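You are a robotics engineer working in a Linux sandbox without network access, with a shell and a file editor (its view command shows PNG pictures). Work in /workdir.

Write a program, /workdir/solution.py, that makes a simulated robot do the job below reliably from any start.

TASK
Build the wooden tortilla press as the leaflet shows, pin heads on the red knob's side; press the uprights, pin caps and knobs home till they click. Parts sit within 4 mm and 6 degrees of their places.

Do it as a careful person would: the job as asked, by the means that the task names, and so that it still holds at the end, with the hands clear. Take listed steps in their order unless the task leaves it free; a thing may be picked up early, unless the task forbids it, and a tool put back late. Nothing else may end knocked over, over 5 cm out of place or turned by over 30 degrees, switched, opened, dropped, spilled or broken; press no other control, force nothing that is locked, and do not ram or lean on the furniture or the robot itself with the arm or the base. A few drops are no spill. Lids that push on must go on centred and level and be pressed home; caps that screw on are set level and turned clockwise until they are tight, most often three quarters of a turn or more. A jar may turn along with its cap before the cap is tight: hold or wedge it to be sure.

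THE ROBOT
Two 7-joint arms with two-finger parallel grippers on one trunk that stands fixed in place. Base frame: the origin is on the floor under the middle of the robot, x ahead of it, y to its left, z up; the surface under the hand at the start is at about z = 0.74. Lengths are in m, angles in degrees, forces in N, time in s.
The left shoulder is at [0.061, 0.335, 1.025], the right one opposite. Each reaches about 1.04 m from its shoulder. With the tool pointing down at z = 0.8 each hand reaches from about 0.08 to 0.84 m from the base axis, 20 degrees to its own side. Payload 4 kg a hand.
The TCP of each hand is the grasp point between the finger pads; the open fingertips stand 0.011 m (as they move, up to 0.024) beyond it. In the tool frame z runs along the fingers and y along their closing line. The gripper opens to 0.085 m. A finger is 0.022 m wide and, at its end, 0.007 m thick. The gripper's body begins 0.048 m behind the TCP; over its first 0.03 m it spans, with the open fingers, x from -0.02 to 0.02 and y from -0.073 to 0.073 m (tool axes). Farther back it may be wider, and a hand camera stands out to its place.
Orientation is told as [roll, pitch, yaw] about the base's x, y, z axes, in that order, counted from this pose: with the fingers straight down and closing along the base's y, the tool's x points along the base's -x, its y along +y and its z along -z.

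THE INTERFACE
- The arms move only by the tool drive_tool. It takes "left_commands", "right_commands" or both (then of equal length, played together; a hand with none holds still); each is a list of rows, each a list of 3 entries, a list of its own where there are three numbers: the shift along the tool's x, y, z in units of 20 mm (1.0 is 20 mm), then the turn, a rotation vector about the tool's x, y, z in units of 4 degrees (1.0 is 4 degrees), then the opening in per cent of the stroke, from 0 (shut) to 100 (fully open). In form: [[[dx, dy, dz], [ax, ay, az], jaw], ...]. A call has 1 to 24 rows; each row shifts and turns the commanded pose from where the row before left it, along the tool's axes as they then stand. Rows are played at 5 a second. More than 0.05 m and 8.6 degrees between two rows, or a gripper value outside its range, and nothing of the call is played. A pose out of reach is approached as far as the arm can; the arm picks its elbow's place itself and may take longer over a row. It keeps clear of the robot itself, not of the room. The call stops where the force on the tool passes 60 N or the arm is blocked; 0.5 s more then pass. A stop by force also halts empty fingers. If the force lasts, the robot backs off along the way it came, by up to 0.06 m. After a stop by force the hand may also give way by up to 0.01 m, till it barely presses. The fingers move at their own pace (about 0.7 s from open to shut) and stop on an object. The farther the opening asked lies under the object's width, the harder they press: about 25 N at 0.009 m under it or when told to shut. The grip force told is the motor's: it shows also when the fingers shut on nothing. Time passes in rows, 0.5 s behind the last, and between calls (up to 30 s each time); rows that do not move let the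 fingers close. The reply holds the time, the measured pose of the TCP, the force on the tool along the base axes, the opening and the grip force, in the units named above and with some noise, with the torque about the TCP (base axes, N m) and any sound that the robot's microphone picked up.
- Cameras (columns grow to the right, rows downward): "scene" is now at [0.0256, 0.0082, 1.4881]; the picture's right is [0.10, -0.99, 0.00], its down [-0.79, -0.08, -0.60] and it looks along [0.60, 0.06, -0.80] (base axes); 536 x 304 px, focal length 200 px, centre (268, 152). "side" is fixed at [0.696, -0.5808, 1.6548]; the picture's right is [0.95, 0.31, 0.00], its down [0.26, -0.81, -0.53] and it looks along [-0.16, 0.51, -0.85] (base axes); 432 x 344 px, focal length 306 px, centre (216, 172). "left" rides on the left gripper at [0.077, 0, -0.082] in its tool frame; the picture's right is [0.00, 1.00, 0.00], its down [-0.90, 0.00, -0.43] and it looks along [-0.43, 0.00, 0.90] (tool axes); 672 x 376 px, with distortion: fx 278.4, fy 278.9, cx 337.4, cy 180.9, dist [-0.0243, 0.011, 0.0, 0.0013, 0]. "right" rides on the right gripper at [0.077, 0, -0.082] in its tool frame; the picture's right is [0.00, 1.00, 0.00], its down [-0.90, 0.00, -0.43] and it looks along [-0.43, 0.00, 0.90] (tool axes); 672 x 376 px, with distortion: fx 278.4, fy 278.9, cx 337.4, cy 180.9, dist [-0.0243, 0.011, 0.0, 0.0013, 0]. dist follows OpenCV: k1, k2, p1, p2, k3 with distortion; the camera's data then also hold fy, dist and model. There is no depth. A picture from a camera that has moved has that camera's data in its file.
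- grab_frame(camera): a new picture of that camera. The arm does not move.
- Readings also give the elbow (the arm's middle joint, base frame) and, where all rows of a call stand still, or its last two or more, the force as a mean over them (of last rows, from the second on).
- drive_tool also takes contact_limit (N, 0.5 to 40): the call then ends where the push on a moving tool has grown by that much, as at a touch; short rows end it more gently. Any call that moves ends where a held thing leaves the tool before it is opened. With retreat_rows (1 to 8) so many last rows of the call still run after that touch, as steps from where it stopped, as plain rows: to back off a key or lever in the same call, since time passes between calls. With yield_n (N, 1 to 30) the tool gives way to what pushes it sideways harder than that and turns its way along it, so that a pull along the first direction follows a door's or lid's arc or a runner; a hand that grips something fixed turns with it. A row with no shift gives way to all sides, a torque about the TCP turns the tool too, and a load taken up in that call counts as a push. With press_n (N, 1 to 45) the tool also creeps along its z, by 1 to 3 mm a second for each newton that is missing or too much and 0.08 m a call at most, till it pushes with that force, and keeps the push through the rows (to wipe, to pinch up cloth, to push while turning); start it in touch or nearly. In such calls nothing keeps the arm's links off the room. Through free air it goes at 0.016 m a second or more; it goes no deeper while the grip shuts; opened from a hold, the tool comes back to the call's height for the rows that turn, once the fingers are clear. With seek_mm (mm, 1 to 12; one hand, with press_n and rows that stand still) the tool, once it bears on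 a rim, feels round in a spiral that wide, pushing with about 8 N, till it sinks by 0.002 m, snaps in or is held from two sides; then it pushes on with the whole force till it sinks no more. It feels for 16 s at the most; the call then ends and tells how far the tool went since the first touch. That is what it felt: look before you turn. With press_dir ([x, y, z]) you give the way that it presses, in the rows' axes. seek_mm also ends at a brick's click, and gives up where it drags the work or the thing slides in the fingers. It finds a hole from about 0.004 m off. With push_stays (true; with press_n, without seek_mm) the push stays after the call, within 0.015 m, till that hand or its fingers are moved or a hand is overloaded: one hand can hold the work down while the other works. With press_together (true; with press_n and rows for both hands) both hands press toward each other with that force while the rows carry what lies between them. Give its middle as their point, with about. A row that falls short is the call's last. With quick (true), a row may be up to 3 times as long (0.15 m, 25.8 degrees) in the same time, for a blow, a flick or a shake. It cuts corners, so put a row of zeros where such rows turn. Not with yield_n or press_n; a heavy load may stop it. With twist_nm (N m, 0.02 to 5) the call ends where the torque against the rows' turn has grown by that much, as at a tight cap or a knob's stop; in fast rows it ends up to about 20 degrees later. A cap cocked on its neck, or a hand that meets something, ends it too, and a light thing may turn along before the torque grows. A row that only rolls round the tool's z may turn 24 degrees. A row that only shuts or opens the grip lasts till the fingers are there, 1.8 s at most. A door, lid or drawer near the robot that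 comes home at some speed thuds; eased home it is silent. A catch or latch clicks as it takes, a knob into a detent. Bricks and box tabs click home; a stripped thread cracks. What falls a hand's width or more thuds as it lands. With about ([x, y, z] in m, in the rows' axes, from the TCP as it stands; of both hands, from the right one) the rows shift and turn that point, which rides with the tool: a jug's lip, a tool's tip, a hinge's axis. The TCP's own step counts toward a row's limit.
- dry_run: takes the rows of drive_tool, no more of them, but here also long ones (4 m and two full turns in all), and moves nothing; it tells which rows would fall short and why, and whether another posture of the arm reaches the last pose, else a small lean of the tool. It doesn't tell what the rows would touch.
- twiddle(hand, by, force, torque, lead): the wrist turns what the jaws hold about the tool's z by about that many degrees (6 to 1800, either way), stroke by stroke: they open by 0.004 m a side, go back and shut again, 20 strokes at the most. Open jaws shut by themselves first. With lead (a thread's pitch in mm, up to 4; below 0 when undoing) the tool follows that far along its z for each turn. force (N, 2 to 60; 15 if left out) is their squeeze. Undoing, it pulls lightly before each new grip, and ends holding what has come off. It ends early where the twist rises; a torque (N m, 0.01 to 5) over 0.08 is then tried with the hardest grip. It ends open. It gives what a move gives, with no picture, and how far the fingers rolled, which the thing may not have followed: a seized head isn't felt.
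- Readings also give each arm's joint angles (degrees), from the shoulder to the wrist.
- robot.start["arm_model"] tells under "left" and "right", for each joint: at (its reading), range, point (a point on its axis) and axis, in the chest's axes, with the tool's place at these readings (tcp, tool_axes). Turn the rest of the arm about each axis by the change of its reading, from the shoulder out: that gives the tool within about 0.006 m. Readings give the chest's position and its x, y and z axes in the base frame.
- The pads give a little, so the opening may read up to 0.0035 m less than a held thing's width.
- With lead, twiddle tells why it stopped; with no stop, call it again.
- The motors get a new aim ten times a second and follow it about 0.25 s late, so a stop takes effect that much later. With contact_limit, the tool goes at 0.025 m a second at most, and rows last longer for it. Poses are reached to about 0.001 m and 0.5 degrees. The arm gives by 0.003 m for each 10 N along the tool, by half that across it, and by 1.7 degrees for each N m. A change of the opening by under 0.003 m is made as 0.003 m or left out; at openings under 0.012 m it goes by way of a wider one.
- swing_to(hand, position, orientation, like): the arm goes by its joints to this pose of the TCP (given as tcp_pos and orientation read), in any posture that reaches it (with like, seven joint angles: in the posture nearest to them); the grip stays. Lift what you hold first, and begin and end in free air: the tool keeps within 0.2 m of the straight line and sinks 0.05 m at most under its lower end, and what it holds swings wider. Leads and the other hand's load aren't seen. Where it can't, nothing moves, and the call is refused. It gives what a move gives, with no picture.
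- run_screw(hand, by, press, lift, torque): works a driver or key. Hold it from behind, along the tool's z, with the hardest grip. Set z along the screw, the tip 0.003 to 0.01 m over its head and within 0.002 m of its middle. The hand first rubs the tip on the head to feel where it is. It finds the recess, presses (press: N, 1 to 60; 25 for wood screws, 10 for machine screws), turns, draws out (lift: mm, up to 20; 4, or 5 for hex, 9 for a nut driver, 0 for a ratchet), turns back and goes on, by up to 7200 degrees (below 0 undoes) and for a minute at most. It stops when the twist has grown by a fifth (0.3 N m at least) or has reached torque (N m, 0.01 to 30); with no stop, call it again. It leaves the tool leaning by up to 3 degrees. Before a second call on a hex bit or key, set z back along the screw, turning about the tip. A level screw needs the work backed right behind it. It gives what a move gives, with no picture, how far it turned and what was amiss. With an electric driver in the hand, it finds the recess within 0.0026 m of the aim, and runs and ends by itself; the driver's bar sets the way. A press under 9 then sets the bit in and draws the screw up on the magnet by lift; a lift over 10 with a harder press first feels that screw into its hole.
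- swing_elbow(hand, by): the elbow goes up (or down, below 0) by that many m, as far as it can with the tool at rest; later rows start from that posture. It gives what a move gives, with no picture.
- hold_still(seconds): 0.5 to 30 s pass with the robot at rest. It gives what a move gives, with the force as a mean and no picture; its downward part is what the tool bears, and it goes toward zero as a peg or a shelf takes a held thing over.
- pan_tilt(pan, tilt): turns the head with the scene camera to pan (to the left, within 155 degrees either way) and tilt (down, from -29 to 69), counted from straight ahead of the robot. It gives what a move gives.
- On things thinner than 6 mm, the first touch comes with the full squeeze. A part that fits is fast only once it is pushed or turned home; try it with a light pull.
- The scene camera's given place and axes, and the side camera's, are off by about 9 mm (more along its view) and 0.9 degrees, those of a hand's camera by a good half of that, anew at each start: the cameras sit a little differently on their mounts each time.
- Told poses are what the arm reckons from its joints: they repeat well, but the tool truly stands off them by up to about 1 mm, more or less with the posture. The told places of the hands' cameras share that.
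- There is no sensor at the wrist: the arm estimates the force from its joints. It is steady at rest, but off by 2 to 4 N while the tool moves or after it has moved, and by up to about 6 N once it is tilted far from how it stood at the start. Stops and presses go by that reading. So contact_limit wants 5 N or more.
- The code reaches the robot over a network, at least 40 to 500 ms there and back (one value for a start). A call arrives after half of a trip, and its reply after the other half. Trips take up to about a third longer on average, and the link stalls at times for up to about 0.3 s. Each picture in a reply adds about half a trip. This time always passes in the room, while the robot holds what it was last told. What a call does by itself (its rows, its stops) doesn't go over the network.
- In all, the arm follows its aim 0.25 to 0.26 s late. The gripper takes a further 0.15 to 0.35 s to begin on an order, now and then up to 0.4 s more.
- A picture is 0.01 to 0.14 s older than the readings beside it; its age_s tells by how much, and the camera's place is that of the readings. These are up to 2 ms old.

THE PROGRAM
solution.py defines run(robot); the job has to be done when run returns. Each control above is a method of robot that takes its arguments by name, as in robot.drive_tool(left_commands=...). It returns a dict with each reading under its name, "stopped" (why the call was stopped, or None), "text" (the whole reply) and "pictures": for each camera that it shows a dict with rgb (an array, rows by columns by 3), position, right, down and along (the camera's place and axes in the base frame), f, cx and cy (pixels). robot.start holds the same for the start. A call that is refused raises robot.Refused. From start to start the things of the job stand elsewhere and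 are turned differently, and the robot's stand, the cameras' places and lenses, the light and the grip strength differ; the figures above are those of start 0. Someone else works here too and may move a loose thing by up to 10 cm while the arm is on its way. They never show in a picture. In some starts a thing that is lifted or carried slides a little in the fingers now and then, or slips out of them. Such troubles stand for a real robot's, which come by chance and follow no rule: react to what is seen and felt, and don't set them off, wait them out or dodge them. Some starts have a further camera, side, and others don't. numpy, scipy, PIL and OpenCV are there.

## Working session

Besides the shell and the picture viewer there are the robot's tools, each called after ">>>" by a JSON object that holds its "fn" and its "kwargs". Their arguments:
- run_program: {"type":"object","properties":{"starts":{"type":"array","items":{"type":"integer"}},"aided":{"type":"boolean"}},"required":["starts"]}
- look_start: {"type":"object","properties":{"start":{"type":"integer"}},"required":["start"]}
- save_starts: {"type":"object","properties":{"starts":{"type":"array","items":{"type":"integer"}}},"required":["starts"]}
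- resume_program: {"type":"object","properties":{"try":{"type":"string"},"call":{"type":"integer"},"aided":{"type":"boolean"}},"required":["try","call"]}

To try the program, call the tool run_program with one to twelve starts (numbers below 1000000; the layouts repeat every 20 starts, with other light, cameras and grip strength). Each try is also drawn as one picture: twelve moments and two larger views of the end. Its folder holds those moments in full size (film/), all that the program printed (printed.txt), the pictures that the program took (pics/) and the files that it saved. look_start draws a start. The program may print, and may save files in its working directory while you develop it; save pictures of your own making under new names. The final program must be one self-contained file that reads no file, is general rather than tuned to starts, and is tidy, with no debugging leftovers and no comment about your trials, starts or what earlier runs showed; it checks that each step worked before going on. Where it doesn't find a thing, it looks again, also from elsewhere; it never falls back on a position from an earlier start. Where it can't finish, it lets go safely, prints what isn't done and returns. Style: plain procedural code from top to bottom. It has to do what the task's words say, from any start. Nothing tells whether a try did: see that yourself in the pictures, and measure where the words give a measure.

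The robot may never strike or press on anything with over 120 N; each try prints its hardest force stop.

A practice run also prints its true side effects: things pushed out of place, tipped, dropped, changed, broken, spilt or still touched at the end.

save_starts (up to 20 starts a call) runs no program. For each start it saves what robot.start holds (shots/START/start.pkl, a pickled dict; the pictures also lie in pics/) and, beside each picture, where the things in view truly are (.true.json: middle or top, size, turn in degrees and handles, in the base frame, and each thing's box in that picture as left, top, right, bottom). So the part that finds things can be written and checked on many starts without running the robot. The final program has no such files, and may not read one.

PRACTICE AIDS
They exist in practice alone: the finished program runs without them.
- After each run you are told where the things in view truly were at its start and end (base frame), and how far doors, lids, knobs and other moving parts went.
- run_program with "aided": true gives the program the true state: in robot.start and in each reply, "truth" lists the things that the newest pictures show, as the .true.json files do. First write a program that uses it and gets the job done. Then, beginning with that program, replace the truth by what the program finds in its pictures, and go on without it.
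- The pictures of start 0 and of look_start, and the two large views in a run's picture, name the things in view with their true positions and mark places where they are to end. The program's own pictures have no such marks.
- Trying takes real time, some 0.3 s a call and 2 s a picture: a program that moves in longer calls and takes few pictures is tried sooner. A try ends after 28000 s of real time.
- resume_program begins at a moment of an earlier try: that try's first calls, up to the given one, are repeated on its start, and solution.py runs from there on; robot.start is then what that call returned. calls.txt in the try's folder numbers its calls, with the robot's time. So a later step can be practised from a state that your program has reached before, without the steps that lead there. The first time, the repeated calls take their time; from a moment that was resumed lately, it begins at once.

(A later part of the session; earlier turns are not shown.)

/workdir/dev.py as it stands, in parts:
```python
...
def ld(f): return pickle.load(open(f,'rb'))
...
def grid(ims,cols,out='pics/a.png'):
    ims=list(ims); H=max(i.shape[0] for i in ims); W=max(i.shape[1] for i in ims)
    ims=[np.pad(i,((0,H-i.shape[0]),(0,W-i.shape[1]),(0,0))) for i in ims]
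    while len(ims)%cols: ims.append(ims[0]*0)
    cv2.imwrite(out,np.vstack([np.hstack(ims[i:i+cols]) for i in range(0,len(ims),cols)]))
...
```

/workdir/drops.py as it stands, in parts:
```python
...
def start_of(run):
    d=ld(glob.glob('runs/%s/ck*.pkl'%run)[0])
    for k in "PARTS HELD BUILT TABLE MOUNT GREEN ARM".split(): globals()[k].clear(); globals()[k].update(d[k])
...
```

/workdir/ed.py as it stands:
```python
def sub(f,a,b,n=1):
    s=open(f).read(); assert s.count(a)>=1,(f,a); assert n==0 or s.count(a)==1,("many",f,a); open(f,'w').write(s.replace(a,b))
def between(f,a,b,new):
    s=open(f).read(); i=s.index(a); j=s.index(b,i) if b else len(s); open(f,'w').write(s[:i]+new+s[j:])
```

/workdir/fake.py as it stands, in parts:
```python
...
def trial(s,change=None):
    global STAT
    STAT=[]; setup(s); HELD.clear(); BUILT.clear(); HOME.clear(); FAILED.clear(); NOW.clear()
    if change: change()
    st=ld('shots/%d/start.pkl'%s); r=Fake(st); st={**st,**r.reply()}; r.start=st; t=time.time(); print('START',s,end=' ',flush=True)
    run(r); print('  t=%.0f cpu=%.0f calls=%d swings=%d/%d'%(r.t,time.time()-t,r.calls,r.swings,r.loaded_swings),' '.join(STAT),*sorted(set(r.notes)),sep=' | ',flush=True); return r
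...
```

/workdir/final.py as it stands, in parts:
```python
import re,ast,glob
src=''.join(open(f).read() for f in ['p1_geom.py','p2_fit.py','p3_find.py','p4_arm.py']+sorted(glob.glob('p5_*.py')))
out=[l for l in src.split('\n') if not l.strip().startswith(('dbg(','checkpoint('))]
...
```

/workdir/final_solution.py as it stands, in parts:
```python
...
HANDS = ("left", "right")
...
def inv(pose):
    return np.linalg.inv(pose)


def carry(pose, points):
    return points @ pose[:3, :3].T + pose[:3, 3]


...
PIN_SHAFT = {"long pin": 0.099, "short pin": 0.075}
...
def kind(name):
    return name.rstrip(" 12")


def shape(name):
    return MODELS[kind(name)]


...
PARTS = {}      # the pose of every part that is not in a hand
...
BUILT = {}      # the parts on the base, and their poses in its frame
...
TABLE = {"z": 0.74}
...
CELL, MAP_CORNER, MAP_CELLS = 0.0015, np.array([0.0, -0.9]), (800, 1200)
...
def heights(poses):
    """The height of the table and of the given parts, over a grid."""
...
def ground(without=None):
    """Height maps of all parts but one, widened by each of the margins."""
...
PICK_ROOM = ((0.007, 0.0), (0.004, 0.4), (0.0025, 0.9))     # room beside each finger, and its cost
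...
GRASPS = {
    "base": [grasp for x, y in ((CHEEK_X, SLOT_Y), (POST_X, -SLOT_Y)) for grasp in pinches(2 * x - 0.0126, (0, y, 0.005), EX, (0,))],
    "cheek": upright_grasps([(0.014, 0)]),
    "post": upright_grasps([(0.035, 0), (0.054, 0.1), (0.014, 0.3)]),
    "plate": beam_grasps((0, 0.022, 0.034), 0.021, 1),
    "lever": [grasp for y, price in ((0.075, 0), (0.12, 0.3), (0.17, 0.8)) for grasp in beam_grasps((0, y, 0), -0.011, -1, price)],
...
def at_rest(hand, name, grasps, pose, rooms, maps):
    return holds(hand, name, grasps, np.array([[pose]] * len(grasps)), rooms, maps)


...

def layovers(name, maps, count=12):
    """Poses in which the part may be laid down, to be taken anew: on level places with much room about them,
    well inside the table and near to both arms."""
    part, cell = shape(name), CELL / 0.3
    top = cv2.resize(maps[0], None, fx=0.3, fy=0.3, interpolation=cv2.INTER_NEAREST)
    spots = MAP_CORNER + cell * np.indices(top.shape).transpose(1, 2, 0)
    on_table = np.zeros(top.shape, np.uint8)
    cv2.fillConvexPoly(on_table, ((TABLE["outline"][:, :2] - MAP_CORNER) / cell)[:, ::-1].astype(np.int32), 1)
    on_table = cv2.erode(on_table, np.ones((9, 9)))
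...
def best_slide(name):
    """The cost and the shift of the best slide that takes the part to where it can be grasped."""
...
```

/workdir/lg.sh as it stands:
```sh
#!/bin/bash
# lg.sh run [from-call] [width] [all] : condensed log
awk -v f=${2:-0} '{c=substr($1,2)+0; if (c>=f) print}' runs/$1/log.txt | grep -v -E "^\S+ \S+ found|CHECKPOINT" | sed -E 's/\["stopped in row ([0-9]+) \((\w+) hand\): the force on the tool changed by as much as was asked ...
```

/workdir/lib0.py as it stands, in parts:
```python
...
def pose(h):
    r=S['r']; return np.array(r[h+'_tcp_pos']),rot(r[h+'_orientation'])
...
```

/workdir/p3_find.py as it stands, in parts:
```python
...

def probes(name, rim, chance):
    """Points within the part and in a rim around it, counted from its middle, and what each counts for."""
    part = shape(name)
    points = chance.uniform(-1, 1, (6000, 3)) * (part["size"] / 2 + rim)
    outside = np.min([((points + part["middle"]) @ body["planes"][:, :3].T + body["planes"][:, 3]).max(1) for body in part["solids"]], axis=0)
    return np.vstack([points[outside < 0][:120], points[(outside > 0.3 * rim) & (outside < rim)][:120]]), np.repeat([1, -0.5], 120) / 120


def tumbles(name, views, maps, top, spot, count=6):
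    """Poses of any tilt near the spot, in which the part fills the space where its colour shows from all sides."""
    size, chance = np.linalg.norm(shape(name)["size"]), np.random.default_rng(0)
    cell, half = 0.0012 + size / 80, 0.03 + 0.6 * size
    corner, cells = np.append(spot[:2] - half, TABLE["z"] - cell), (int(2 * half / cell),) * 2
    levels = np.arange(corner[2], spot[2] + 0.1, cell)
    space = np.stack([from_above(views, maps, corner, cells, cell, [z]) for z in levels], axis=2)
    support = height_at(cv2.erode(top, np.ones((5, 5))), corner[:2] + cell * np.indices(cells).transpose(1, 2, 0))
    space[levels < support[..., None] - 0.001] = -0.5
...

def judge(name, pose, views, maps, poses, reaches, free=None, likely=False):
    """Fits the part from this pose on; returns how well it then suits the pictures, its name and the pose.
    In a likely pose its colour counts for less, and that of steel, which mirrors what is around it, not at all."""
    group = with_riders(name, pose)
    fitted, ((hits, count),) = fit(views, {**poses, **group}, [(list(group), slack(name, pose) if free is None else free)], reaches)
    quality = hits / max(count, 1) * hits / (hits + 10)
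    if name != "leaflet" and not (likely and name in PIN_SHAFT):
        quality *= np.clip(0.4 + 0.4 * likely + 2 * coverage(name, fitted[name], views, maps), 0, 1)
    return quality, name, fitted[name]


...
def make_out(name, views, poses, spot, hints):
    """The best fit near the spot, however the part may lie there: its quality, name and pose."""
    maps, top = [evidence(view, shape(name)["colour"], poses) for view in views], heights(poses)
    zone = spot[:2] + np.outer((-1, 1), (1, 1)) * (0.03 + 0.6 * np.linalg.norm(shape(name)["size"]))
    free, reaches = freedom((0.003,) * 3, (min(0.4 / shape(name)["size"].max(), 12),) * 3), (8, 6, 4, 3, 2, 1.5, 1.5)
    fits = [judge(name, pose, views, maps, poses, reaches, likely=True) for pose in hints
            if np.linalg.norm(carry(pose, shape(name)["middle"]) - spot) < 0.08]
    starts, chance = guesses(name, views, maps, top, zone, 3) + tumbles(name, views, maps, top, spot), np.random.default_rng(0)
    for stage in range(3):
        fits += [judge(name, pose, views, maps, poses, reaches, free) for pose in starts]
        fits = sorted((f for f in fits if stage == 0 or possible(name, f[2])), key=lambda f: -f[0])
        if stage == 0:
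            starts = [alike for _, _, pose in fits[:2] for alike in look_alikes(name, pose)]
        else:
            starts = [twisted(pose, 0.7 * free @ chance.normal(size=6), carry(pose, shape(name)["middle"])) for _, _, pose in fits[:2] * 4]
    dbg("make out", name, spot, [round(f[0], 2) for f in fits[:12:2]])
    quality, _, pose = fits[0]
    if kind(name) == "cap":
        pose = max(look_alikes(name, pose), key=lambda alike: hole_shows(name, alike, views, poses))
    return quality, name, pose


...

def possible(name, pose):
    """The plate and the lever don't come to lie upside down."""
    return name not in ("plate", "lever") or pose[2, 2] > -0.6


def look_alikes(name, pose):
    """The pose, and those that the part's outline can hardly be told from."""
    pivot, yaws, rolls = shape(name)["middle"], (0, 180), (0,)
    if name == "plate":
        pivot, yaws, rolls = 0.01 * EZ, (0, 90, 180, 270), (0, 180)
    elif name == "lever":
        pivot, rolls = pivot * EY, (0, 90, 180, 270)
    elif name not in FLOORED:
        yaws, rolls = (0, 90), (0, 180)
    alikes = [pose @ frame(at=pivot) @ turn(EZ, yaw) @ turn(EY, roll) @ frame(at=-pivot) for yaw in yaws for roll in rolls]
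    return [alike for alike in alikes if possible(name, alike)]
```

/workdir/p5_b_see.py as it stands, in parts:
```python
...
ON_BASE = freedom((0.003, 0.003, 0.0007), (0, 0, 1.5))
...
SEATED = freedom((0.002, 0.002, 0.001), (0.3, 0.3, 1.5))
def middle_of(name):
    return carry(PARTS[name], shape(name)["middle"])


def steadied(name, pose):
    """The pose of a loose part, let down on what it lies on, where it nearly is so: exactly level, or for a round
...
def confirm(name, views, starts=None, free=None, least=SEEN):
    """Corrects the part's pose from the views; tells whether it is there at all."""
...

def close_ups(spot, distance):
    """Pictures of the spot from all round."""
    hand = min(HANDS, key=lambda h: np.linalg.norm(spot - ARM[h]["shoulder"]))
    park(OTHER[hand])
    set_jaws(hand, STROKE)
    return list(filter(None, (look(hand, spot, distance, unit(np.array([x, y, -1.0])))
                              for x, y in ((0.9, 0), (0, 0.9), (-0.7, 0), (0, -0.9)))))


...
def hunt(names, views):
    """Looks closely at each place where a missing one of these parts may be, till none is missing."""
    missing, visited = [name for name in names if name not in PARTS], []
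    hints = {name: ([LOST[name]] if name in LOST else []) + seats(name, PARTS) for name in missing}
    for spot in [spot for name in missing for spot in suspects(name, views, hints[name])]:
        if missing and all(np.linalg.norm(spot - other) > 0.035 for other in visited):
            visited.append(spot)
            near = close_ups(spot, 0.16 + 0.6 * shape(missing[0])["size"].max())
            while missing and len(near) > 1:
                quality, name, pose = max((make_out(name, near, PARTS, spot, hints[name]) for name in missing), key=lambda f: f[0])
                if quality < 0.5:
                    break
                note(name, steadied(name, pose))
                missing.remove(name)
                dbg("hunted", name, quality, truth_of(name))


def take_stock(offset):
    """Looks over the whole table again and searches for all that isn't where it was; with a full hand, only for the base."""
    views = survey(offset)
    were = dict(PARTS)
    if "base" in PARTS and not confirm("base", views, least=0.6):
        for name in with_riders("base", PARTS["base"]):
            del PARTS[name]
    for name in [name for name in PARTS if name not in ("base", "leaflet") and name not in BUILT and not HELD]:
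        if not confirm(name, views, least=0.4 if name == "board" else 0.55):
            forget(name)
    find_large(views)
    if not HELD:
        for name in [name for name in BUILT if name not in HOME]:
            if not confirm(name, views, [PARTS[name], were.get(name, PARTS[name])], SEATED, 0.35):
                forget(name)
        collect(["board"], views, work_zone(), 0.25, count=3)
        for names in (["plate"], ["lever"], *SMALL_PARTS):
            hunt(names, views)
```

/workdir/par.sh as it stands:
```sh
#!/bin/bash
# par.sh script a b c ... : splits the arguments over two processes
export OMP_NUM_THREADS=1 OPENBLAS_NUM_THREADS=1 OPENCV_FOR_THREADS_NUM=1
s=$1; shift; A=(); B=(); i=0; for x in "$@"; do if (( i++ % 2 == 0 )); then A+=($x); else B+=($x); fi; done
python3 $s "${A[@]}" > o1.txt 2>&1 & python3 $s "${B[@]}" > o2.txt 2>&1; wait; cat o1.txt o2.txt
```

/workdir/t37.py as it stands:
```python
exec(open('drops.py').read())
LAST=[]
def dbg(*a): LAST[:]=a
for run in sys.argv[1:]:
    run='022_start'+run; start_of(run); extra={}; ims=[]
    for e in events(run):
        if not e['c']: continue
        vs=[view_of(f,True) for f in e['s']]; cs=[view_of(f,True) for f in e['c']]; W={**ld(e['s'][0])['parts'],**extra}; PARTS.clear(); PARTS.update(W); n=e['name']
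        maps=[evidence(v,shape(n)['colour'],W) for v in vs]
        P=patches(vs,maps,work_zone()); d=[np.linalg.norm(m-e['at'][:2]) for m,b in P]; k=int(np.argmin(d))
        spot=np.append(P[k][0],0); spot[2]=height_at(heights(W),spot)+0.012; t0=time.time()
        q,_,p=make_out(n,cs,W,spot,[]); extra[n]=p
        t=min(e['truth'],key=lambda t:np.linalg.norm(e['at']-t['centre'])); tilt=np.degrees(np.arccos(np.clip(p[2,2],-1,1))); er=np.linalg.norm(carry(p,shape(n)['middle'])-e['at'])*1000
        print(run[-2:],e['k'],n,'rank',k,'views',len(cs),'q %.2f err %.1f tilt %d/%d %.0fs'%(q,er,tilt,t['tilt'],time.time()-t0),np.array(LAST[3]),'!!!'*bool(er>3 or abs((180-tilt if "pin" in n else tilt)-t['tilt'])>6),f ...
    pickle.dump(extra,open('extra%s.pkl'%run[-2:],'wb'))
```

```bash
cd /workdir && for s in 7 10 12; do echo == $s; ./lg.sh 023_start$s 60 170 | head -48 | tail -34; done
```

```text
== 7
[68 129s/60] STEP 0 cheek
[68 129s/68] take cheek 2 right cost 2.1672 lean 90 0 open 0.05 True
[92 198s/75] take cheek 2 right cost 0.6853 lean 60 30 open 0.05 False
[108 225s/76] bring cheek 2 0.3546 0.044 59
[112 231s/76] grip cheek 2 0.463 [1.8 0.1 0.3] [0. -2.5 -0. ]
[124 250s/77] {'contact_limit': 7} [touch 5]
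[124 250s/77] felt [-0.1 -0.2 2.2] [0. -0.2] [1.7 -3.4 -3.6]
[126 251s/77] base check cheek 2 0.8438
[127 254s/77] {'press_n': 36} ['heard: snap']
[127 254s/77] pressed home [-1.1 -0. -1.2] [2.1 -0.1] [-6.3 -16. 36. ]
[132 262s/78] sits cheek 2 [-0.1 -0.1 -0. ] [0. -0.] cheek 2 err [-0.5 0.3 -0.6] tilt 0/0
[132 262s/78] STEP 1 cheek
[132 262s/81] take cheek 1 right cost 2.4553 lean 90 0 open 0.05 True
[153 302s/83] {'contact_limit': 5} [touch 7]
[157 306s/83] take cheek 1 right cost 0.7 lean 52 38 open 0.05 False
[173 333s/84] bring cheek 1 0.31 0.044 52
[175 336s/85] {} ['stopped in row 8 (right hand): the held thing left the tool; the commanded pose is now the measured one']
[175 336s/85] TROUBLE the right arm can't get to the place of the cheek 1
[225 416s/95] make out cheek 1 [0.5448 -0.289 0.7785] [np.float64(0.51), np.float64(0.25), np.float64(0.25), np.float64(0.25), np.float64(0.24), np.float64(0.17)]
[225 416s/95] hunted cheek 1 0.5126 cheek 1 err [-110.1 -81.1 20.5] tilt 0/90
[225 416s/95] STEP 1 cheek
[225 416s/95] TROUBLE no cheek can be grasped
[274 497s/106] make out cheek 1 [0.5448 -0.2888 0.7789] [np.float64(0.59), np.float64(0.29), np.float64(0.29), np.float64(0.29), np.float64(0.28), np.float64(0.21)]
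[274 497s/106] hunted cheek 1 0.5851 cheek 1 err [-110.1 -81.2 20.3] tilt 0/90
[274 497s/106] STEP 1 cheek
[274 497s/106] TROUBLE no cheek can be grasped
[305 546s/113] confirm green knob 0.5523 [0.6 0.3]
[323 582s/117] make out cheek 1 [0.5447 -0.2891 0.7787] [np.float64(0.58), np.float64(0.3), np.float64(0.29), np.float64(0.29), np.float64(0.29), np.float64(0.2)]
[323 582s/117] hunted cheek 1 0.5827 cheek 1 err [-110.5 -81.3 20.6] tilt 0/90
[323 582s/117] STEP 1 cheek
[323 582s/118] TROUBLE no cheek can be grasped
== 10
[68 129s/67] STEP 0 cheek
[68 129s/75] take cheek 1 right cost 2.3672 lean 90 0 open 0.05 True
[90 196s/77] grip cheek 1 0.597 [-0.3 0.1 0.6] [-0. 0.3 0. ]
[95 203s/80] take cheek 1 right cost 0.7406 lean 60 30 open 0.05 False
[111 226s/80] grip cheek 1 0.2371 [-0.4 -0. -0.5] [-0. -0.2 -0. ]
[111 226s/81] bring cheek 1 0.3911 0.044 63
[129 260s/82] felt [-0.4 -0.1 1.2] [0.2 -0.1] [-4.9 -1.9 3.8]
[131 261s/83] base check cheek 1 0.898
[132 264s/83] pressed home [-2. 1.4 -2.1] [2.1 -0.2] [-12.4 -8.5 35.5]
[137 271s/83] sits cheek 1 [0.4 -0. 1. ] [-0. -0.] cheek 1 err [1. 0. -0.2] tilt 0/0
[139 277s/84] poke cheek 1 right 0 0.1713
[145 285s/84] {'contact_limit': 5} [touch 3]
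[146 287s/84] {'press_n': 44} ['heard: snap']
[150 292s/84] sits cheek 1 [0.2 0.2 -0.3] [0.1 -0. ] cheek 1 err [0.9 0.2 -0.3] tilt 0/0
[150 292s/84] STEP 1 cheek
[150 292s/88] take cheek 2 right cost 4.1369 lean 75 15 open 0.044 True
[169 326s/89] {} ['stopped in row 7 (right hand): the held thing left the tool; the commanded pose is now the measured one']
[173 331s/89] TROUBLE the cheek 2 has slipped out of the fingers
[226 430s/101] make out cheek 2 [0.5968 -0.3454 0.7783] [np.float64(0.53), np.float64(0.25), np.float64(0.24), np.float64(0.24), np.float64(0.18), np.float64(0.14)]
[226 430s/101] hunted cheek 2 0.5259 cheek 2 err [-84.1 -255.6 28.7] tilt 0/90
[226 430s/101] STEP 1 cheek
[226 430s/102] TROUBLE no cheek can be grasped
[257 476s/108] confirm green knob 0.551 [0.5 0.5]
[275 509s/113] make out cheek 2 [0.5963 -0.3457 0.7782] [np.float64(0.57), np.float64(0.28), np.float64(0.28), np.float64(0.27), np.float64(0.26), np.float64(0.21)]
[275 509s/113] hunted cheek 2 0.5665 cheek 2 err [-84.3 -255.3 28.9] tilt 0/90
[275 509s/113] STEP 1 cheek
[275 509s/113] TROUBLE no cheek can be grasped
[325 592s/125] make out cheek 2 [0.5966 -0.3456 0.7779] [np.float64(0.51), np.float64(0.26), np.float64(0.26), np.float64(0.25), np.float64(0.22), np.float64(0.21)]
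[325 592s/126] hunted cheek 2 0.5117 cheek 2 err [-84.2 -255.2 28.9] tilt 0/90
[325 592s/126] STEP 1 cheek
[325 592s/126] TROUBLE no cheek can be grasped
== 12
[68 143s/72] take base left cost 0.1332 lean 0 0 open 0.035 False
[82 197s/72] pulled [-0.0521 0. 0. ] [-0.051 -0.0009 0. ] [2.5 0.6 -0.1]
[87 204s/77] take cheek 1 left cost 0.1929 lean 15 15 open 0.032 False
[103 232s/78] bring cheek 1 0.1024 0.026 15
[117 253s/79] {'contact_limit': 7} [touch 5]
[117 253s/79] felt [0.1 0.8 1.6] [0. -0.] [0.7 0.6 0.9]
[119 254s/79] base check cheek 1 0.9065
[120 257s/79] {'press_n': 36} ['heard: snap']
[120 257s/79] pressed home [1.4 4. -7.7] [0.1 -1. ] [-9.2 5.3 35.6]
[125 265s/80] sits cheek 1 [-0.1 0.3 -0.1] [-0. 0.] cheek 1 err [0.7 -0.9 -0.4] tilt 0/0
[125 265s/80] STEP 1 cheek
[125 265s/83] take cheek 2 right cost 3.4777 lean 110 20 open 0.05 True
[146 304s/84] grip cheek 2 0.5452 [-0.3 0.1 0.3] [-0.1 0.4 0.1]
[151 312s/86] take cheek 2 right cost 1.1993 lean 52 38 open 0.05 False
[158 332s/87] confirm cheek 2 0.0 [0.3 0.3]
[158 332s/87] TROUBLE the cheek 2 isn't where it was
[189 379s/93] confirm green knob 0.4793 [0.9 0.9]
[209 424s/99] make out cheek 2 [0.5962 -0.2945 0.7788] [np.float64(0.61), np.float64(0.33), np.float64(0.32), np.float64(0.31), np.float64(0.31), np.float64(0.3)]
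[209 424s/99] hunted cheek 2 0.6112 cheek 2 err [34.8 -86.2 1.5] tilt 0/90
[227 456s/103] make out green knob [0.4557 -0.2595 0.7856] [np.float64(0.65), np.float64(0.65), np.float64(0.64), np.float64(0.64), np.float64(0.64), np.float64(0.63)]
[227 456s/103] hunted green knob 0.651 green knob err [0.5 0.3 -0.1] tilt 0/0
[227 456s/103] STEP 1 cheek
[227 456s/103] TROUBLE no cheek can be grasped
[276 538s/115] make out cheek 2 [0.5965 -0.2943 0.7787] [np.float64(0.55), np.float64(0.31), np.float64(0.28), np.float64(0.27), np.float64(0.26), np.float64(0.25)]
[276 538s/115] hunted cheek 2 0.5464 cheek 2 err [34.8 -86.4 1.5] tilt 0/90
[276 538s/115] STEP 1 cheek
[276 538s/115] TROUBLE no cheek can be grasped
[307 588s/121] confirm green knob 0.5436 [2.2 1.1]
[326 624s/127] make out cheek 2 [0.5967 -0.294 0.7784] [np.float64(0.61), np.float64(0.33), np.float64(0.3), np.float64(0.3), np.float64(0.3), np.float64(0.29)]
[326 624s/127] hunted cheek 2 0.611 cheek 2 err [34.5 -85.9 1.3] tilt 0/90
[344 658s/132] make out green knob [0.4561 -0.2594 0.7858] [np.float64(0.67), np.float64(0.67), np.float64(0.67), np.float64(0.66), np.float64(0.66), np.float64(0.65)]
[344 658s/132] hunted green knob 0.6732 green knob err [0.6 0.1 -0.1] tilt 0/0
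[344 658s/132] STEP 1 cheek
[344 658s/133] TROUBLE no cheek can be grasped
```

```bash
cd /workdir && cat > e.py <<'EOF'
from ed import *
between('p3_find.py','def probes(','def tumbles(','''def clearance(name, points):
    """About how far points in the part's frame are outside it; below 0 within it."""
    return np.min([(points @ body["planes"][:, :3].T + body["planes"][:, 3]).max(1) for body in shape(name)["solids"]], axis=0)


def probes(name, rim, chance):
    """Points within the part and in a rim around it, counted from its middle, and what each counts for."""
    points = chance.uniform(-1, 1, (6000, 3)) * (shape(name)["size"] / 2 + rim)
    out = clearance(name, points + shape(name)["middle"])
    return np.vstack([points[out < 0][:120], points[(out > 0.3 * rim) & (out < rim)][:120]]), np.repeat([1, -0.5], 120) / 120


''')
between('p3_find.py','def possible(','def look_alikes(','''def upside_down(name, pose):
    """The plate and the lever don't come to lie so."""
    return name in ("plate", "lever") and pose[2, 2] < -0.6


''')
sub('p3_find.py','if possible(name, alike)]','if not upside_down(name, alike)]')
sub('p3_find.py','if stage == 0 or possible(name, f[2]))','if stage == 0 or not upside_down(name, f[2]))')
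sub('p3_find.py','''    return quality, name, fitted[name]
''','''    return quality * (not overlaps(name, fitted[name], poses)), name, fitted[name]
''')
sub('p3_find.py','''def judge(''','''def overlaps(name, pose, poses):
    """Whether the part would lie within another one of the same material."""
    return any(np.mean(clearance(other, carry(inv(poses[other]) @ pose, shape(name)["at"])) < 0.001) > 0.5 for other in poses
               if other != name and shape(other)["colour"] == shape(name)["colour"] != "wood")


def judge(''')
sub('p3_find.py','[round(f[0], 2) for f in fits[:12:2]]','np.array([f[0] for f in fits[:12:2]]).round(2)')
sub('p5_b_see.py','least=0.4 if name == "board" else 0.55','least=0.6 if name in PIN_SHAFT else 0.42')
EOF
python3 e.py; ./lg.sh 023_start9 60 170 | grep -v "felt\|base check\|contact_limit\|squeeze\|sits\|press_n\|pressed home" | head -120
```

```text
[71 149s/68] STEP 0 cheek
[71 149s/70] drag cheek 1 [0.0241 0.0065 0. ]
[73 183s/70] poke cheek 1 left 0 0.1213
[85 199s/76] take cheek 1 left cost 1.8655 lean 90 0 open 0.05 True
[101 225s/76] grip cheek 1 0.5579 [-0.2 0.2 -0.1] [0. -0.3 -0. ]
[105 229s/77] grip cheek 1 0.5579 [-0.2 0.1 0.1] [0. 0. -0.]
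[110 236s/78] take cheek 1 left cost 0.5669 lean 30 60 open 0.05 False
[126 258s/79] bring cheek 1 0.2159 0.044 29
[130 264s/79] grip cheek 1 0.5485 [0.1 0. 0.2] [0. -0.8 -0.1]
[130 264s/80] grip again cheek 1 0.5479 [0.5 -0. 0.3] [-0. -1.7 -0.2] 0.3399
[149 290s/81] STEP 1 cheek
[149 290s/82] drag cheek 2 [0.039 -0.0225 0. ]
[151 296s/83] poke cheek 2 left 20 0.188
[163 313s/86] take cheek 2 right cost 2.409 lean 90 0 open 0.05 True
[191 359s/89] take cheek 2 left cost 0.9006 lean 45 45 open 0.05 False
[209 390s/90] bring cheek 2 0.3417 0.044 45
[214 398s/90] grip cheek 2 0.411 [-0.6 -0.1 -0.7] [-0. -0.5 -0. ]
[234 426s/92] STEP 2 plate
[234 426s/92] take plate left cost 0.5901 lean 0 0 open 0.038 False
[250 450s/93] bring plate 0.1297 0.032 0
[254 455s/94] grip plate 0.3914 [0.5 0.1 0.8] [-0. 0.4 -0. ]
[273 482s/97] STEP 3 long pin
[273 482s/99] take long pin right cost 1.4646 lean 45 45 open 0.036 False
[290 510s/100] bring long pin 1.0924 0.03 47
[311 543s/102] confirm base 0.5745 [0.5 0.1]
[313 546s/103] poke long pin right 47 1.1702
[320 555s/103] pushed [0. -0. 0.4] [0. 0.] [-1.5 -2.9 -0.6]
[325 560s/104] confirm base 0.5497 [0.4 0.1]
[325 560s/104] STEP 4 cap
[325 560s/108] take cap 2 left cost 2.908 lean 52 52 open 0.036 False
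[340 591s/109] grip cap 2 0.45 [-0.3 -0. -0.1] [0. 0. -0.]
[340 591s/110] grip again cap 2 0.4923 [2.8 0. -5. ] [0.1 -1.1 -0.1] 2.6049
[340 591s/110] bring cap 2 1.0175 0.03 47
[344 604s/111] poke long pin right 30 1.3777
[351 613s/111] pushed [0. 0. -0.2] [-0. 0.] [1.5 -3. -0.2]
[364 629s/113] {} ['heard: snap']
[373 640s/113] STEP 5 red knob
[373 640s/116] take red knob right cost 0.2784 lean 0 0 open 0.042 False
[380 655s/117] confirm red knob 0.0 [0.3 0. ]
[380 655s/117] TROUBLE the red knob isn't where it was
[428 726s/127] make out red knob [0.3987 -0.1997 0.78 ] [np.float64(0.76), np.float64(0.74), np.float64(0.72), np.float64(0.71), np.float64(0.71), np.float64(0.71)]
[428 726s/127] hunted red knob 0.7614 red knob err [0.1 0.4 -0.1] tilt 0/0
[428 726s/127] STEP 5 red knob
[428 726s/129] take red knob left cost 0.7819 lean 38 38 open 0.042 False
[446 765s/131] grip red knob 0.5316 [0. 0.1 0.5] [0. 0.2 -0. ]
[446 765s/131] bring red knob 0.1364 0.036 38
[456 778s/132] grip red knob 0.5496 [-0.2 0.1 0.2] [-0. -0.2 0. ]
[456 778s/132] confirm base 0.5588 [0.1 0.1]
[456 778s/132] confirm plate 0.4336 [0.1 0.1]
[461 786s/132] pressed [0.2 0.5 12.1] [-0.2 0.3] [-2. 0.9 11.2]
[466 794s/132] pressed [-0. -1.4 1.4] [-0.1 0. ] [-4.1 -0.6 8.8]
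[474 805s/133] confirm base 0.4549 [1.7 0.2]
[474 805s/133] confirm red knob 0.5922 [0.8 0. ]
[474 805s/133] STEP 6 post
[474 805s/141] take post 1 left cost 0.3783 lean 15 15 open 0.032 False
[491 840s/142] bring post 1 0.3689 0.026 14
[496 850s/143] confirm base 0.5961 [2.5 0.9]
[504 859s/143] confirm base 0.5489 [0. 0.1]
[515 876s/144] STEP 7 post
[515 876s/149] take post 2 left cost 3.1804 lean 90 0 open 0.044 True
[528 900s/149] {} ['stopped in row 3 (left hand): the held thing left the tool; the commanded pose is now the measured one']
[530 902s/149] TROUBLE the post 2 has slipped out of the fingers
[559 939s/155] confirm green knob 0.5757 [0.7 0.2]
[579 976s/161] make out post 2 [0.5129 -0.0134 0.752 ] [np.float64(0.83), np.float64(0.82), np.float64(0.81), np.float64(0.81), np.float64(0.8), np.float64(0.8)]
[579 976s/161] hunted post 2 0.8316 post 2 err [-0.3 0.8 0. ] tilt 90/90
[579 976s/161] STEP 7 post
[579 976s/165] take post 2 right cost 2.3843 lean 90 0 open 0.05 True
[604 1018s/167] take post 2 right cost 0.7097 lean 30 60 open 0.05 False
[620 1040s/168] bring post 2 0.2666 0.044 29
[621 1043s/169] {} ['stopped in row 4 (right hand): the held thing left the tool; the commanded pose is now the measured one']
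[621 1043s/169] TROUBLE the right arm can't get to the place of the post 2
[670 1117s/179] make out post 2 [0.642 -0.2215 0.752 ] [np.float64(0.86), np.float64(0.86), np.float64(0.86), np.float64(0.86), np.float64(0.86), np.float64(0.55)]
[670 1117s/179] hunted post 2 0.8644 post 2 err [0.1 0.6 0. ] tilt 90/90
[670 1117s/179] STEP 7 post
[670 1117s/179] take post 2 right cost 1.0089 lean 30 60 open 0.05 False
[684 1141s/180] bring post 2 0.2803 0.044 29
[703 1180s/182] pressed [-0. -0.2 16.3] [-0.1 -0.1] [-4.3 -3.3 9.6]
[715 1197s/183] STEP 8 lever
[715 1197s/183] take lever right cost 0.588 lean 15 15 open 0.038 False
[729 1218s/184] bring lever 0.1529 0.032 15
[741 1233s/186] confirm base 0.5663 [0.2 0. ]
[750 1246s/187] STEP 9 short pin
[750 1246s/189] take short pin right cost 1.1948 lean 45 45 open 0.036 False
[765 1271s/190] {} ['stopped in row 1 (right hand): the held thing left the tool; the commanded pose is now the measured one']
[766 1271s/190] TROUBLE the short pin has slipped out of the fingers
[816 1347s/200] make out short pin [0.4637 -0.2679 0.78 ] [np.float64(0.74), np.float64(0.74), np.float64(0.73), np.float64(0.71), np.float64(0.66), np.float64(0.57)]
[816 1347s/200] hunted short pin 0.7421 short pin err [-0.2 0.4 0.1] tilt 84/96
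[816 1347s/200] STEP 8 lever
[816 1347s/200] take lever right cost 0.1829 lean 0 0 open 0.038 False
[832 1372s/201] bring lever 0.0324 0.032 0
[853 1399s/203] STEP 9 short pin
[853 1399s/204] take short pin right cost 1.1245 lean 90 6 open 0.036 False
[858 1407s/204] confirm short pin 0.5867 [0.3 0.1]
[869 1422s/205] bring short pin 0.9897 0.03 1
[893 1456s/207] confirm short pin 0.559 [1.7 0.1]
[895 1459s/207] poke short pin right 21 1.1668
[904 1470s/208] pushed [0. 0. 0.1] [0. 0.] [0.7 -3.2 0.8]
[909 1476s/208] confirm short pin 0.5032 [0.6 0. ]
[909 1476s/208] STEP 10 cap
[909 1476s/211] take cap 1 left cost 2.8876 lean 60 60 open 0.036 False
[926 1509s/212] bring cap 1 1.1949 0.03 41
[931 1525s/212] poke short pin right 52 1.2387
[940 1537s/213] pushed [0. 0. -0.9] [-0. 0.] [-0.8 -2.4 0.1]
[956 1557s/215] {} ['heard: snap']
[965 1568s/215] STEP 11 green knob
[965 1568s/217] take green knob right cost 0.2213 lean 38 38 open 0.056 False
[983 1596s/218] bring green knob 0.1794 0.05 38
```

```bash
cd /workdir && cat fake.py; for s in 11 12 15 16; do grep -E "DROPPED|AT " runs/022_start$s/log.txt | cut -c1-70 | awk '{printf "%s %s %s|", $3,$4,$5}'; echo; done
```

```text
"""offline kinematic stand-in: tests the planning only"""
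import sys,time,traceback
exec(open('dev.py').read())
VERB='-v' in sys.argv
class Refused(Exception): pass
class Fake:
    Refused=Refused
    def __init__(s,start):
        s.start=start; s.q={h:np.radians(start[h+'_joint angles']) for h in HANDS}; s.jaw={h:100. for h in HANDS}; s.t=0; s.calls=0; s.swings=0; s.loaded_swings=0; s.notes=[]; s.low=9
        s.pose={h:s.fk(h) for h in HANDS}
    def fk(s,h):
        R,p,_,_=forward(h,s.q[h][None]); return frame(R[0],p[0])
    def reply(s):
        r={'stopped':None,'text':'','clock':s.t,'pictures':{}}
        for h in HANDS:
            P=s.pose[h]; r[h+'_tcp_pos']=list(P[:3,3]); r[h+'_orientation']=list(Rotation.from_matrix(P[:3,:3]@TOOL_DOWN).as_euler('xyz',degrees=True))
            r[h+'_joint angles']=list(np.degrees(s.q[h])); r[h+'_elbow']=list(forward(h,s.q[h][None])[3][0,3]); r[h+'_force']=[0,0,0]; r[h+'_gripper_force']=0
            r[h+'_finger_gap']=max(s.jaw[h]/100*STROKE, NOW.get(h+' grasp',{'width':0})['width'] if h in HELD or s.__dict__.get('grab')==h else 0)
        return r
    def drive_tool(s,left_commands=None,right_commands=None,**o):
        s.calls+=1
        for h,rows in (('left',left_commands),('right',right_commands)):
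            if not rows: continue
            assert len(rows)<=24
            path=[]; P=s.pose[h]
            for d,a,j in rows:
                if np.linalg.norm(d)*.02>.05 or np.linalg.norm(a)*4>8.6: raise Refused('row too long')
                P=P@frame(Rotation.from_rotvec(np.radians(np.array(a)*4.)).as_matrix(),np.array(d)*.02); path.append(P); s.jaw[h]=j
            tr=follow(h,s.q[h][None],np.array(path)[None])[0]
            lo,hi=ARM[h]['range'].T; ok=((tr>lo)&(tr<hi)).all(1)
            if not ok.all():
                s.notes.append('short %s in %s'%(h,[f.name for f in traceback.extract_stack()][-6:-3]))
                k=np.argmin(ok)
                if k: s.q[h]=tr[k-1]; s.pose[h]=path[k-1]
            else: s.q[h]=tr[-1]; s.pose[h]=P
            if any(np.linalg.norm(r[0])>0 for r in rows):
                st=[f.name for f in traceback.extract_stack()]
                if not any(n in st for n in ('feel','drag','shift_both','draw_base_near','leave_end')) and st[-5:-3]!=['release','slide']:
                    top=heights({n:p for n,p in world().items() if n!=load(h)}); g=s.reply()[h+'_finger_gap']
                    hr=headroom(top,np.array(path),np.vstack(hand_cloud(g))).min()
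                    if hr<0: s.notes.append('hit %.0f %s in %s'%(hr*1000,h,st[-7:-3]))
        s.t+=len(left_commands or right_commands)*.2+.8
        r=s.reply()
        if o.get('press_n',0)>30 or (left_commands and right_commands): r['text']='heard: snap'
        return r
    def swing_elbow(s,hand,by):
        a,c=postures(hand,s.pose[hand][None]); a=a[0]; z=forward(hand,a)[3][:,3,2]; z0=forward(hand,s.q[hand][None])[3][0,3,2]
        ok=np.isfinite(c[0])&(a[:,5]*s.q[hand][5]>0)&(np.abs(a-s.q[hand]).max(1)<1.6)&(z<z0+by)&(z>z0); s.notes.append('elbow')
        if ok.any(): s.q[hand]=follow(hand,a[ok][z[ok].argmax()][None],s.pose[hand][None,None])[0,0]
        return s.reply()
    def dry_run(s,**k): s.calls+=1; return {}
    def swing_to(s,hand,position,orientation,like):
        if int(abs(np.sum(like)-np.degrees(s.q[hand]).sum()))%4==0: s.notes.append('refused'); raise Refused('no way')
        s.q[hand]=np.radians(like); s.pose[hand]=s.fk(hand); s.t+=6; s.calls+=1; s.swings+=1; s.loaded_swings+=hand in HELD; return s.reply()
def dbg(*a):
    if VERB and a[0] not in('felt','shut','sits','pressed home','pushed','squeeze','eased','start') or a[0] in('TROUBLE','drag'): print('   ',*[np.round(x,3) if isinstance(x,(np.ndarray,float)) else x for x in a])
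    if a[0]=='take': STAT.append('%s%s:%.1f%s'%(a[2][0],a[1].split()[0][:2] if 'knob' in a[1] or 'pin' in a[1] else a[1][:2],a[4],'L' if a[-1] else ''))
    if a[0]=='drag': STAT.append('DRAG')
def checkpoint(*a,**k): pass
def rel(*a): return ''
def F(h): return ''
def truth_of(n): return ''
def lean_of(p): return round(float(np.degrees(np.arccos(np.clip(-p[2,2],-1,1)))))
def dev_start(r,steps): return 'start'
def snap(hand): return {'id':0}
def confirm(*a,**k): return True
def refit(*a,**k): return 1,None
def check_grip(*a): return True
def holds_on(h): return True
_lo=look_over
def look_over(hand,name,job):
    _lo(hand,name,job)
    if kind(name)=='cap': note(name,seated(name,job))
def take_stock(o): survey(o)
def get_bearings(o):
    survey(o)
    for hand in HANDS[::-1]:
        park(OTHER[hand]); side=ARM[hand]['side']
        for x,y in ((0.8, 0), (0.1, -0.8 * side), (-0.3, 0.2 * side), (0.4, 0.6 * side)): look(hand, middle_of("base"), 0.25, unit(np.array([x, y, -1.0])))
MOST_TROUBLES=3
def trial(s,change=None):
    global STAT
    STAT=[]; setup(s); HELD.clear(); BUILT.clear(); HOME.clear(); FAILED.clear(); NOW.clear()
    if change: change()
    st=ld('shots/%d/start.pkl'%s); r=Fake(st); st={**st,**r.reply()}; r.start=st; t=time.time(); print('START',s,end=' ',flush=True)
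    run(r); print('  t=%.0f cpu=%.0f calls=%d swings=%d/%d'%(r.t,time.time()-t,r.calls,r.swings,r.loaded_swings),' '.join(STAT),*sorted(set(r.notes)),sep=' | ',flush=True); return r
if __name__=='__main__':
    for s in [int(a) for a in sys.argv[1:] if a[0]!='-']: trial(s)
DROPPED short pin|AT short pin|DROPPED red knob|AT red knob|DROPPED long pin|AT long pin|DROPPED post 2|AT post 2|DROPPED post 1|AT post 1|DROPPED green knob|DROPPED plate |AT plate [0.444|
DROPPED red knob|AT red knob|DROPPED post 1|AT post 1|DROPPED long pin|AT long pin|DROPPED cap 2|AT cap 2|DROPPED cap 1|AT cap 1|DROPPED short pin|AT short pin|DROPPED plate |AT plate [0.525|
DROPPED post 2|AT post 2|DROPPED green knob|AT green knob|DROPPED post 1|AT post 1|DROPPED red knob|AT red knob|DROPPED cap 2|AT cap 2|DROPPED cap 1|AT cap 1|DROPPED lever |AT lever [0.577|
DROPPED post 1|AT post 1|DROPPED short pin|AT short pin|DROPPED cap 1|AT cap 1|DROPPED red knob|DROPPED cap 2|AT cap 2|DROPPED green knob|AT green knob|DROPPED long pin|AT long pin|DROPPED lever |AT lever [0.62|
```

```bash
cd /workdir && cat > e.py <<'EOF'
from ed import *
sub('p5_b_see.py','''            if not confirm(name, views, [PARTS[name], were.get(name, PARTS[name])], SEATED, 0.35):
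''','''            near = close_ups(name, middle_of(name))
            confirm("base", near, free=ON_BASE)
            if not confirm(name, near, [PARTS[name], were.get(name, PARTS[name])], SEATED):
''')
sub('p5_b_see.py','''def close_ups(spot, distance):
    """Pictures of the spot from all round."""
''','''def close_ups(name, spot):
    """Pictures of the spot from all round, from as near as suits the part."""
    distance = 0.16 + 0.6 * shape(name)["size"].max()
''')
sub('p5_b_see.py','close_ups(spot, 0.16 + 0.6 * shape(missing[0])["size"].max())','close_ups(missing[0], spot)')
EOF
python3 e.py; ./par.sh t37.py 11 12 13 14 15 16 | grep '!!!'; cat > t41.py <<'EOF'
import sys
src=open('fake.py').read(); exec(src[:src.index("if __name__")])
for r in [a for a in sys.argv[1:] if a[0]!='-']:
    def change():
        d=ld(glob.glob('runs/022_start%s/ck*.pkl'%r)[0]); PARTS.clear(); PARTS.update(d['PARTS']); X=ld('extra%s.pkl'%r); PARTS.update(X)
        for n in X: PARTS[n]=steadied(n,PARTS[n])
    trial(int(r),change)
EOF
timeout 400 ./par.sh t41.py 11 12 13 14 15 16
```

```text
START 11     drag cheek 2 [ 0.135 -0.036  0.   ]
Trouble: no post can be grasped
    TROUBLE no post can be grasped
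Trouble: no post can be grasped
    TROUBLE no post can be grasped
Trouble: no post can be grasped
    TROUBLE no post can be grasped
Not done: post, lever, short pin, cap, green knob
  t=454 cpu=41 calls=272 swings=0/0 | lch:0.2 DRAG lch:2.3L lch:0.6 lpl:0.6 rlo:3.3L rlo:1.1 lca:2.9 rre:0.2 rpo:2.1L rpo:0.8 | short right in ['clear_hands', 'rise', 'slide']
START 13     drag cap 1 [-0.022 -0.012  0.   ]
The press is built.
  t=663 cpu=72 calls=382 swings=1/0 | rch:2.1 rch:4.7L lch:0.9 lpl:0.4 rlo:4.4L rlo:1.4 DRAG lca:4.3L lca:2.6 lre:0.6 lpo:0.9 rpo:2.6L rpo:0.7 rle:0.9 rsh:1.3 rca:5.3L lca:2.5 lgr:0.2 | refused
START 15     drag post 2 [ 0.087 -0.05   0.   ]
    drag cap 1 [-0.022  0.039  0.   ]
The press is built.
  t=737 cpu=108 calls=411 swings=1/0 | lch:0.4 rch:2.5L rch:0.7 lpl:0.5 rlo:1.6 lca:3.6 lre:2.2L lre:0.3 rpo:2.3L lpo:0.9 DRAG rpo:2.7L rpo:0.9 rle:0.9 rsh:1.2 DRAG rca:4.7L lca:2.5 lgr:2.4L rgr:0.4 | refused
START 12     drag cap 2 [ 0.012 -0.043  0.   ]
    drag red knob [-0.087  0.05   0.   ]
Trouble: no post can be grasped
    TROUBLE no post can be grasped
Trouble: no post can be grasped
    TROUBLE no post can be grasped
Trouble: no post can be grasped
    TROUBLE no post can be grasped
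Not done: post, lever, short pin, cap, green knob
  t=547 cpu=45 calls=305 swings=4/0 | lch:0.2 rch:2.8L rch:1.3 lpl:0.4 rlo:4.7L rlo:1.6 DRAG lca:3.9 DRAG rre:2.7L rre:0.3 rpo:1.7L rpo:0.4 | refused
START 14     drag cheek 1 [ 0.022 -0.013  0.   ]
    drag cheek 2 [ 0.018 -0.018  0.   ]
Trouble: no long pin can be grasped
    TROUBLE no long pin can be grasped
Trouble: no long pin can be grasped
    TROUBLE no long pin can be grasped
Trouble: no long pin can be grasped
    TROUBLE no long pin can be grasped
Not done: long pin, cap, red knob, post, post, lever, short pin, cap, green knob
  t=302 cpu=20 calls=170 swings=3/1 | DRAG rch:1.1 DRAG rch:2.2L rch:0.8 lpl:0.5 | refused
START 16     drag cheek 1 [0.039 0.022 0.   ]
Trouble: no lever can be grasped
    TROUBLE no lever can be grasped
Trouble: no lever can be grasped
    TROUBLE no lever can be grasped
Trouble: no lever can be grasped
    TROUBLE no lever can be grasped
Not done: lever, short pin, cap, green knob
  t=567 cpu=55 calls=315 swings=5/0 | lba:0.2 rch:3.1L rch:0.7 DRAG rch:2.9L rch:1.3 lpl:0.5 rlo:1.8 lca:3.5 rre:1.1 rpo:0.2 rpo:2.8L rpo:1.0 | refused
```

```bash
cd /workdir && cat >> dev.py <<'EOF'
def topview(P,mark=(),x=(0.25,0.9),y=(-0.55,0.55),sc=1):
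    top=heights(P); i0,i1=((np.array(x)-MAP_CORNER[0])/CELL).astype(int); j0,j1=((np.array(y)-MAP_CORNER[1])/CELL).astype(int)
    im=cv2.applyColorMap(np.uint8(np.clip((top-0.74)/0.12,0,1)**.6*255),cv2.COLORMAP_VIRIDIS)
    for n in mark: im[heights({n:P[n]})>0.741,2]=255
    if 'outline' in TABLE: cv2.polylines(im,[((TABLE['outline'][:,:2]-MAP_CORNER)/CELL)[:,::-1].astype(np.int32)],True,(255,255,255))
    return cv2.resize(im[i0:i1,j0:j1][::-1,::-1].copy(),None,fx=sc,fy=sc)
EOF
cat > t42.py <<'EOF'
exec(open('drops.py').read())
ims=[]
for r,m in (('11',['post 1','post 2']),('12',['post 1','post 2']),('14',['long pin']),('16',['lever'])):
    start_of('022_start'+r); PARTS.update(ld('extra%s.pkl'%r)); ims.append(topview(PARTS,m))
grid(ims,2)
EOF
python3 t42.py
```

```text
(no output)
```

View /workdir/pics/a.png

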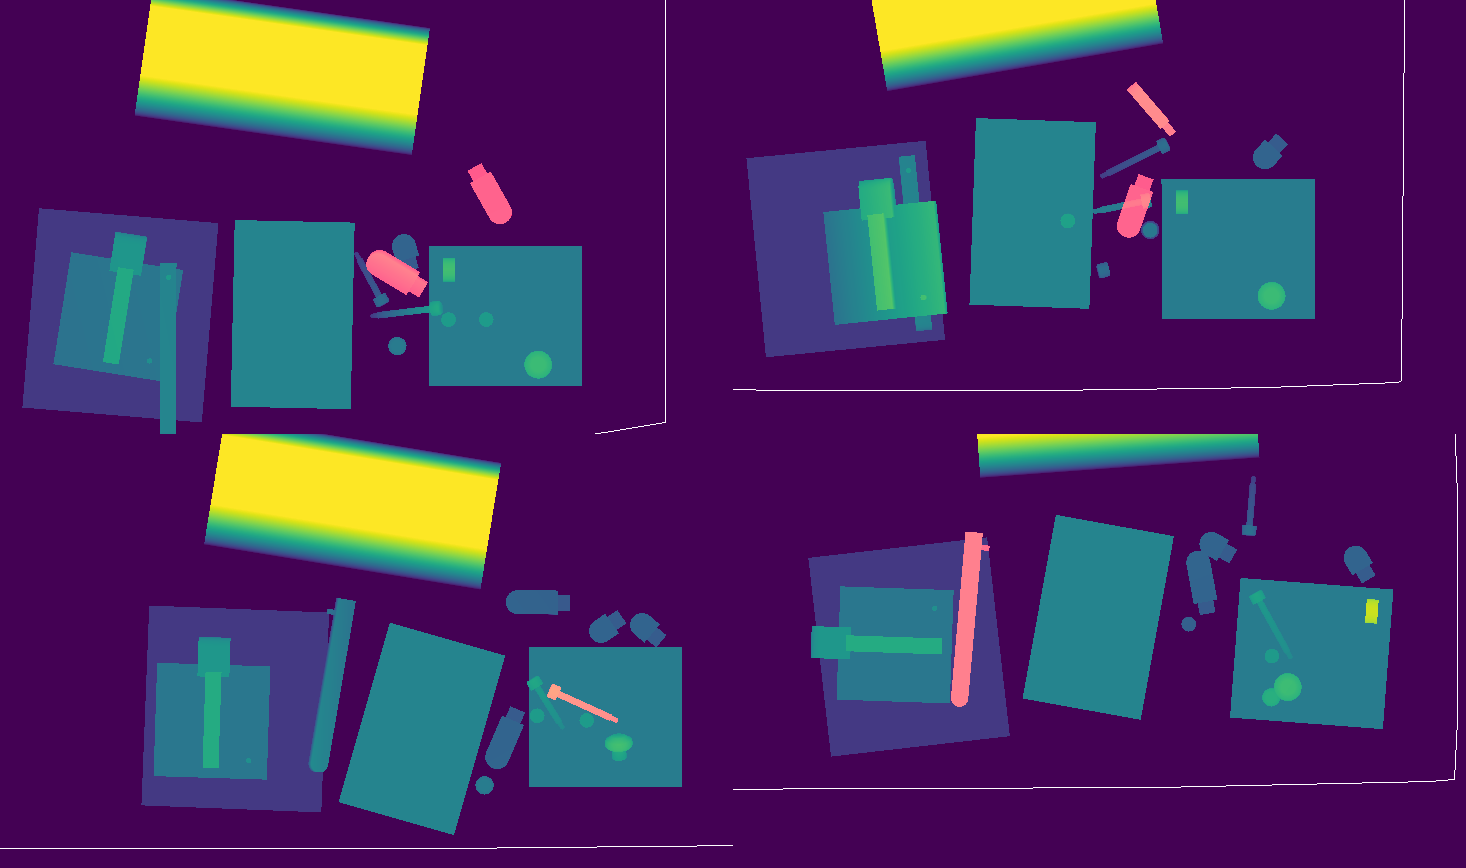

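```bash
cd /workdir && cat > t43.py <<'EOF'
import sys
src=open('fake.py').read(); exec(src[:src.index("if __name__")])
MOST_TROUBLES=1
_need=need
def need(c,t):
    if not c and 'can be grasped' in t:
        part=t[3:-15]
        for name in [n for n in PARTS if kind(n)==part and n not in BUILT]:
            maps,grasps=ground(name),GRASPS[kind(name)]
            print(name,PARTS[name][2,:3],middle_of(name),'layovers',len(layovers(name,maps)))
            for h in HANDS: c_=at_rest(h,name,grasps,PARTS[name],PICK_ROOM,maps)[0]; print(h,[(k,round(float(x),1)) for k,x in enumerate(c_) if np.isfinite(x)][:12],len(c_))
            print('slide',best_slide(name))
        pickle.dump((PARTS,BUILT,TABLE),open('stuck%s.pkl'%r,'wb'))
    _need(c,t)
for r in [a for a in sys.argv[1:] if a[0]!='-']:
    def change():
        d=ld(glob.glob('runs/022_start%s/ck*.pkl'%r)[0]); PARTS.clear(); PARTS.update(d['PARTS']); X=ld('extra%s.pkl'%r); PARTS.update(X)
        for n in X: PARTS[n]=steadied(n,PARTS[n])
    trial(int(r),change)
EOF
timeout 400 ./par.sh t43.py 11 12 14 | cut -c1-250
```

```text
START 11     drag cheek 2 [ 0.135 -0.036  0.   ]
post 2 [-0.9235 -0.3836  0.0054] [ 0.4891 -0.046   0.7556] layovers 264
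left [] 192
right [] 192
slide (inf, None)
Trouble: no post can be grasped
    TROUBLE no post can be grasped
Not done: post, lever, short pin, cap, green knob
  t=400 cpu=42 calls=236 swings=0/0 | lch:0.2 DRAG lch:2.3L lch:0.6 lpl:0.6 rlo:3.3L rlo:1.1 lca:2.9 rre:0.2 rpo:2.1L rpo:0.8 | short right in ['clear_hands', 'rise', 'slide']
START 14     drag cheek 1 [ 0.022 -0.013  0.   ]
    drag cheek 2 [ 0.018 -0.018  0.   ]
long pin [0.0028 0.9975 0.0707] [ 0.4919 -0.3276  0.7761] layovers 121
left [(36, 1.2), (37, 1.1)] 42
right [(36, 0.6), (37, 0.5), (40, 2.5), (41, 2.4)] 42
slide (np.float64(1.147069946664687), array([-0.0065, -0.0241,  0.    ]))
Trouble: no long pin can be grasped
    TROUBLE no long pin can be grasped
Not done: long pin, cap, red knob, post, post, lever, short pin, cap, green knob
  t=245 cpu=26 calls=134 swings=2/1 | DRAG rch:1.1 DRAG rch:2.2L rch:0.8 lpl:0.5 | refused
START 12     drag cap 2 [ 0.012 -0.043  0.   ]
    drag red knob [-0.087  0.05   0.   ]
post 2 [-1. -0. -0.] [ 0.5889 -0.0553  0.749 ] layovers 268
left [] 192
right [] 192
slide (inf, None)
Trouble: no post can be grasped
    TROUBLE no post can be grasped
Not done: post, lever, short pin, cap, green knob
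  t=483 cpu=58 calls=267 swings=3/0 | lch:0.2 rch:2.8L rch:1.3 lpl:0.4 rlo:4.7L rlo:1.6 DRAG lca:3.9 DRAG rre:2.7L rre:0.3 rpo:1.7L rpo:0.4 | refused
```

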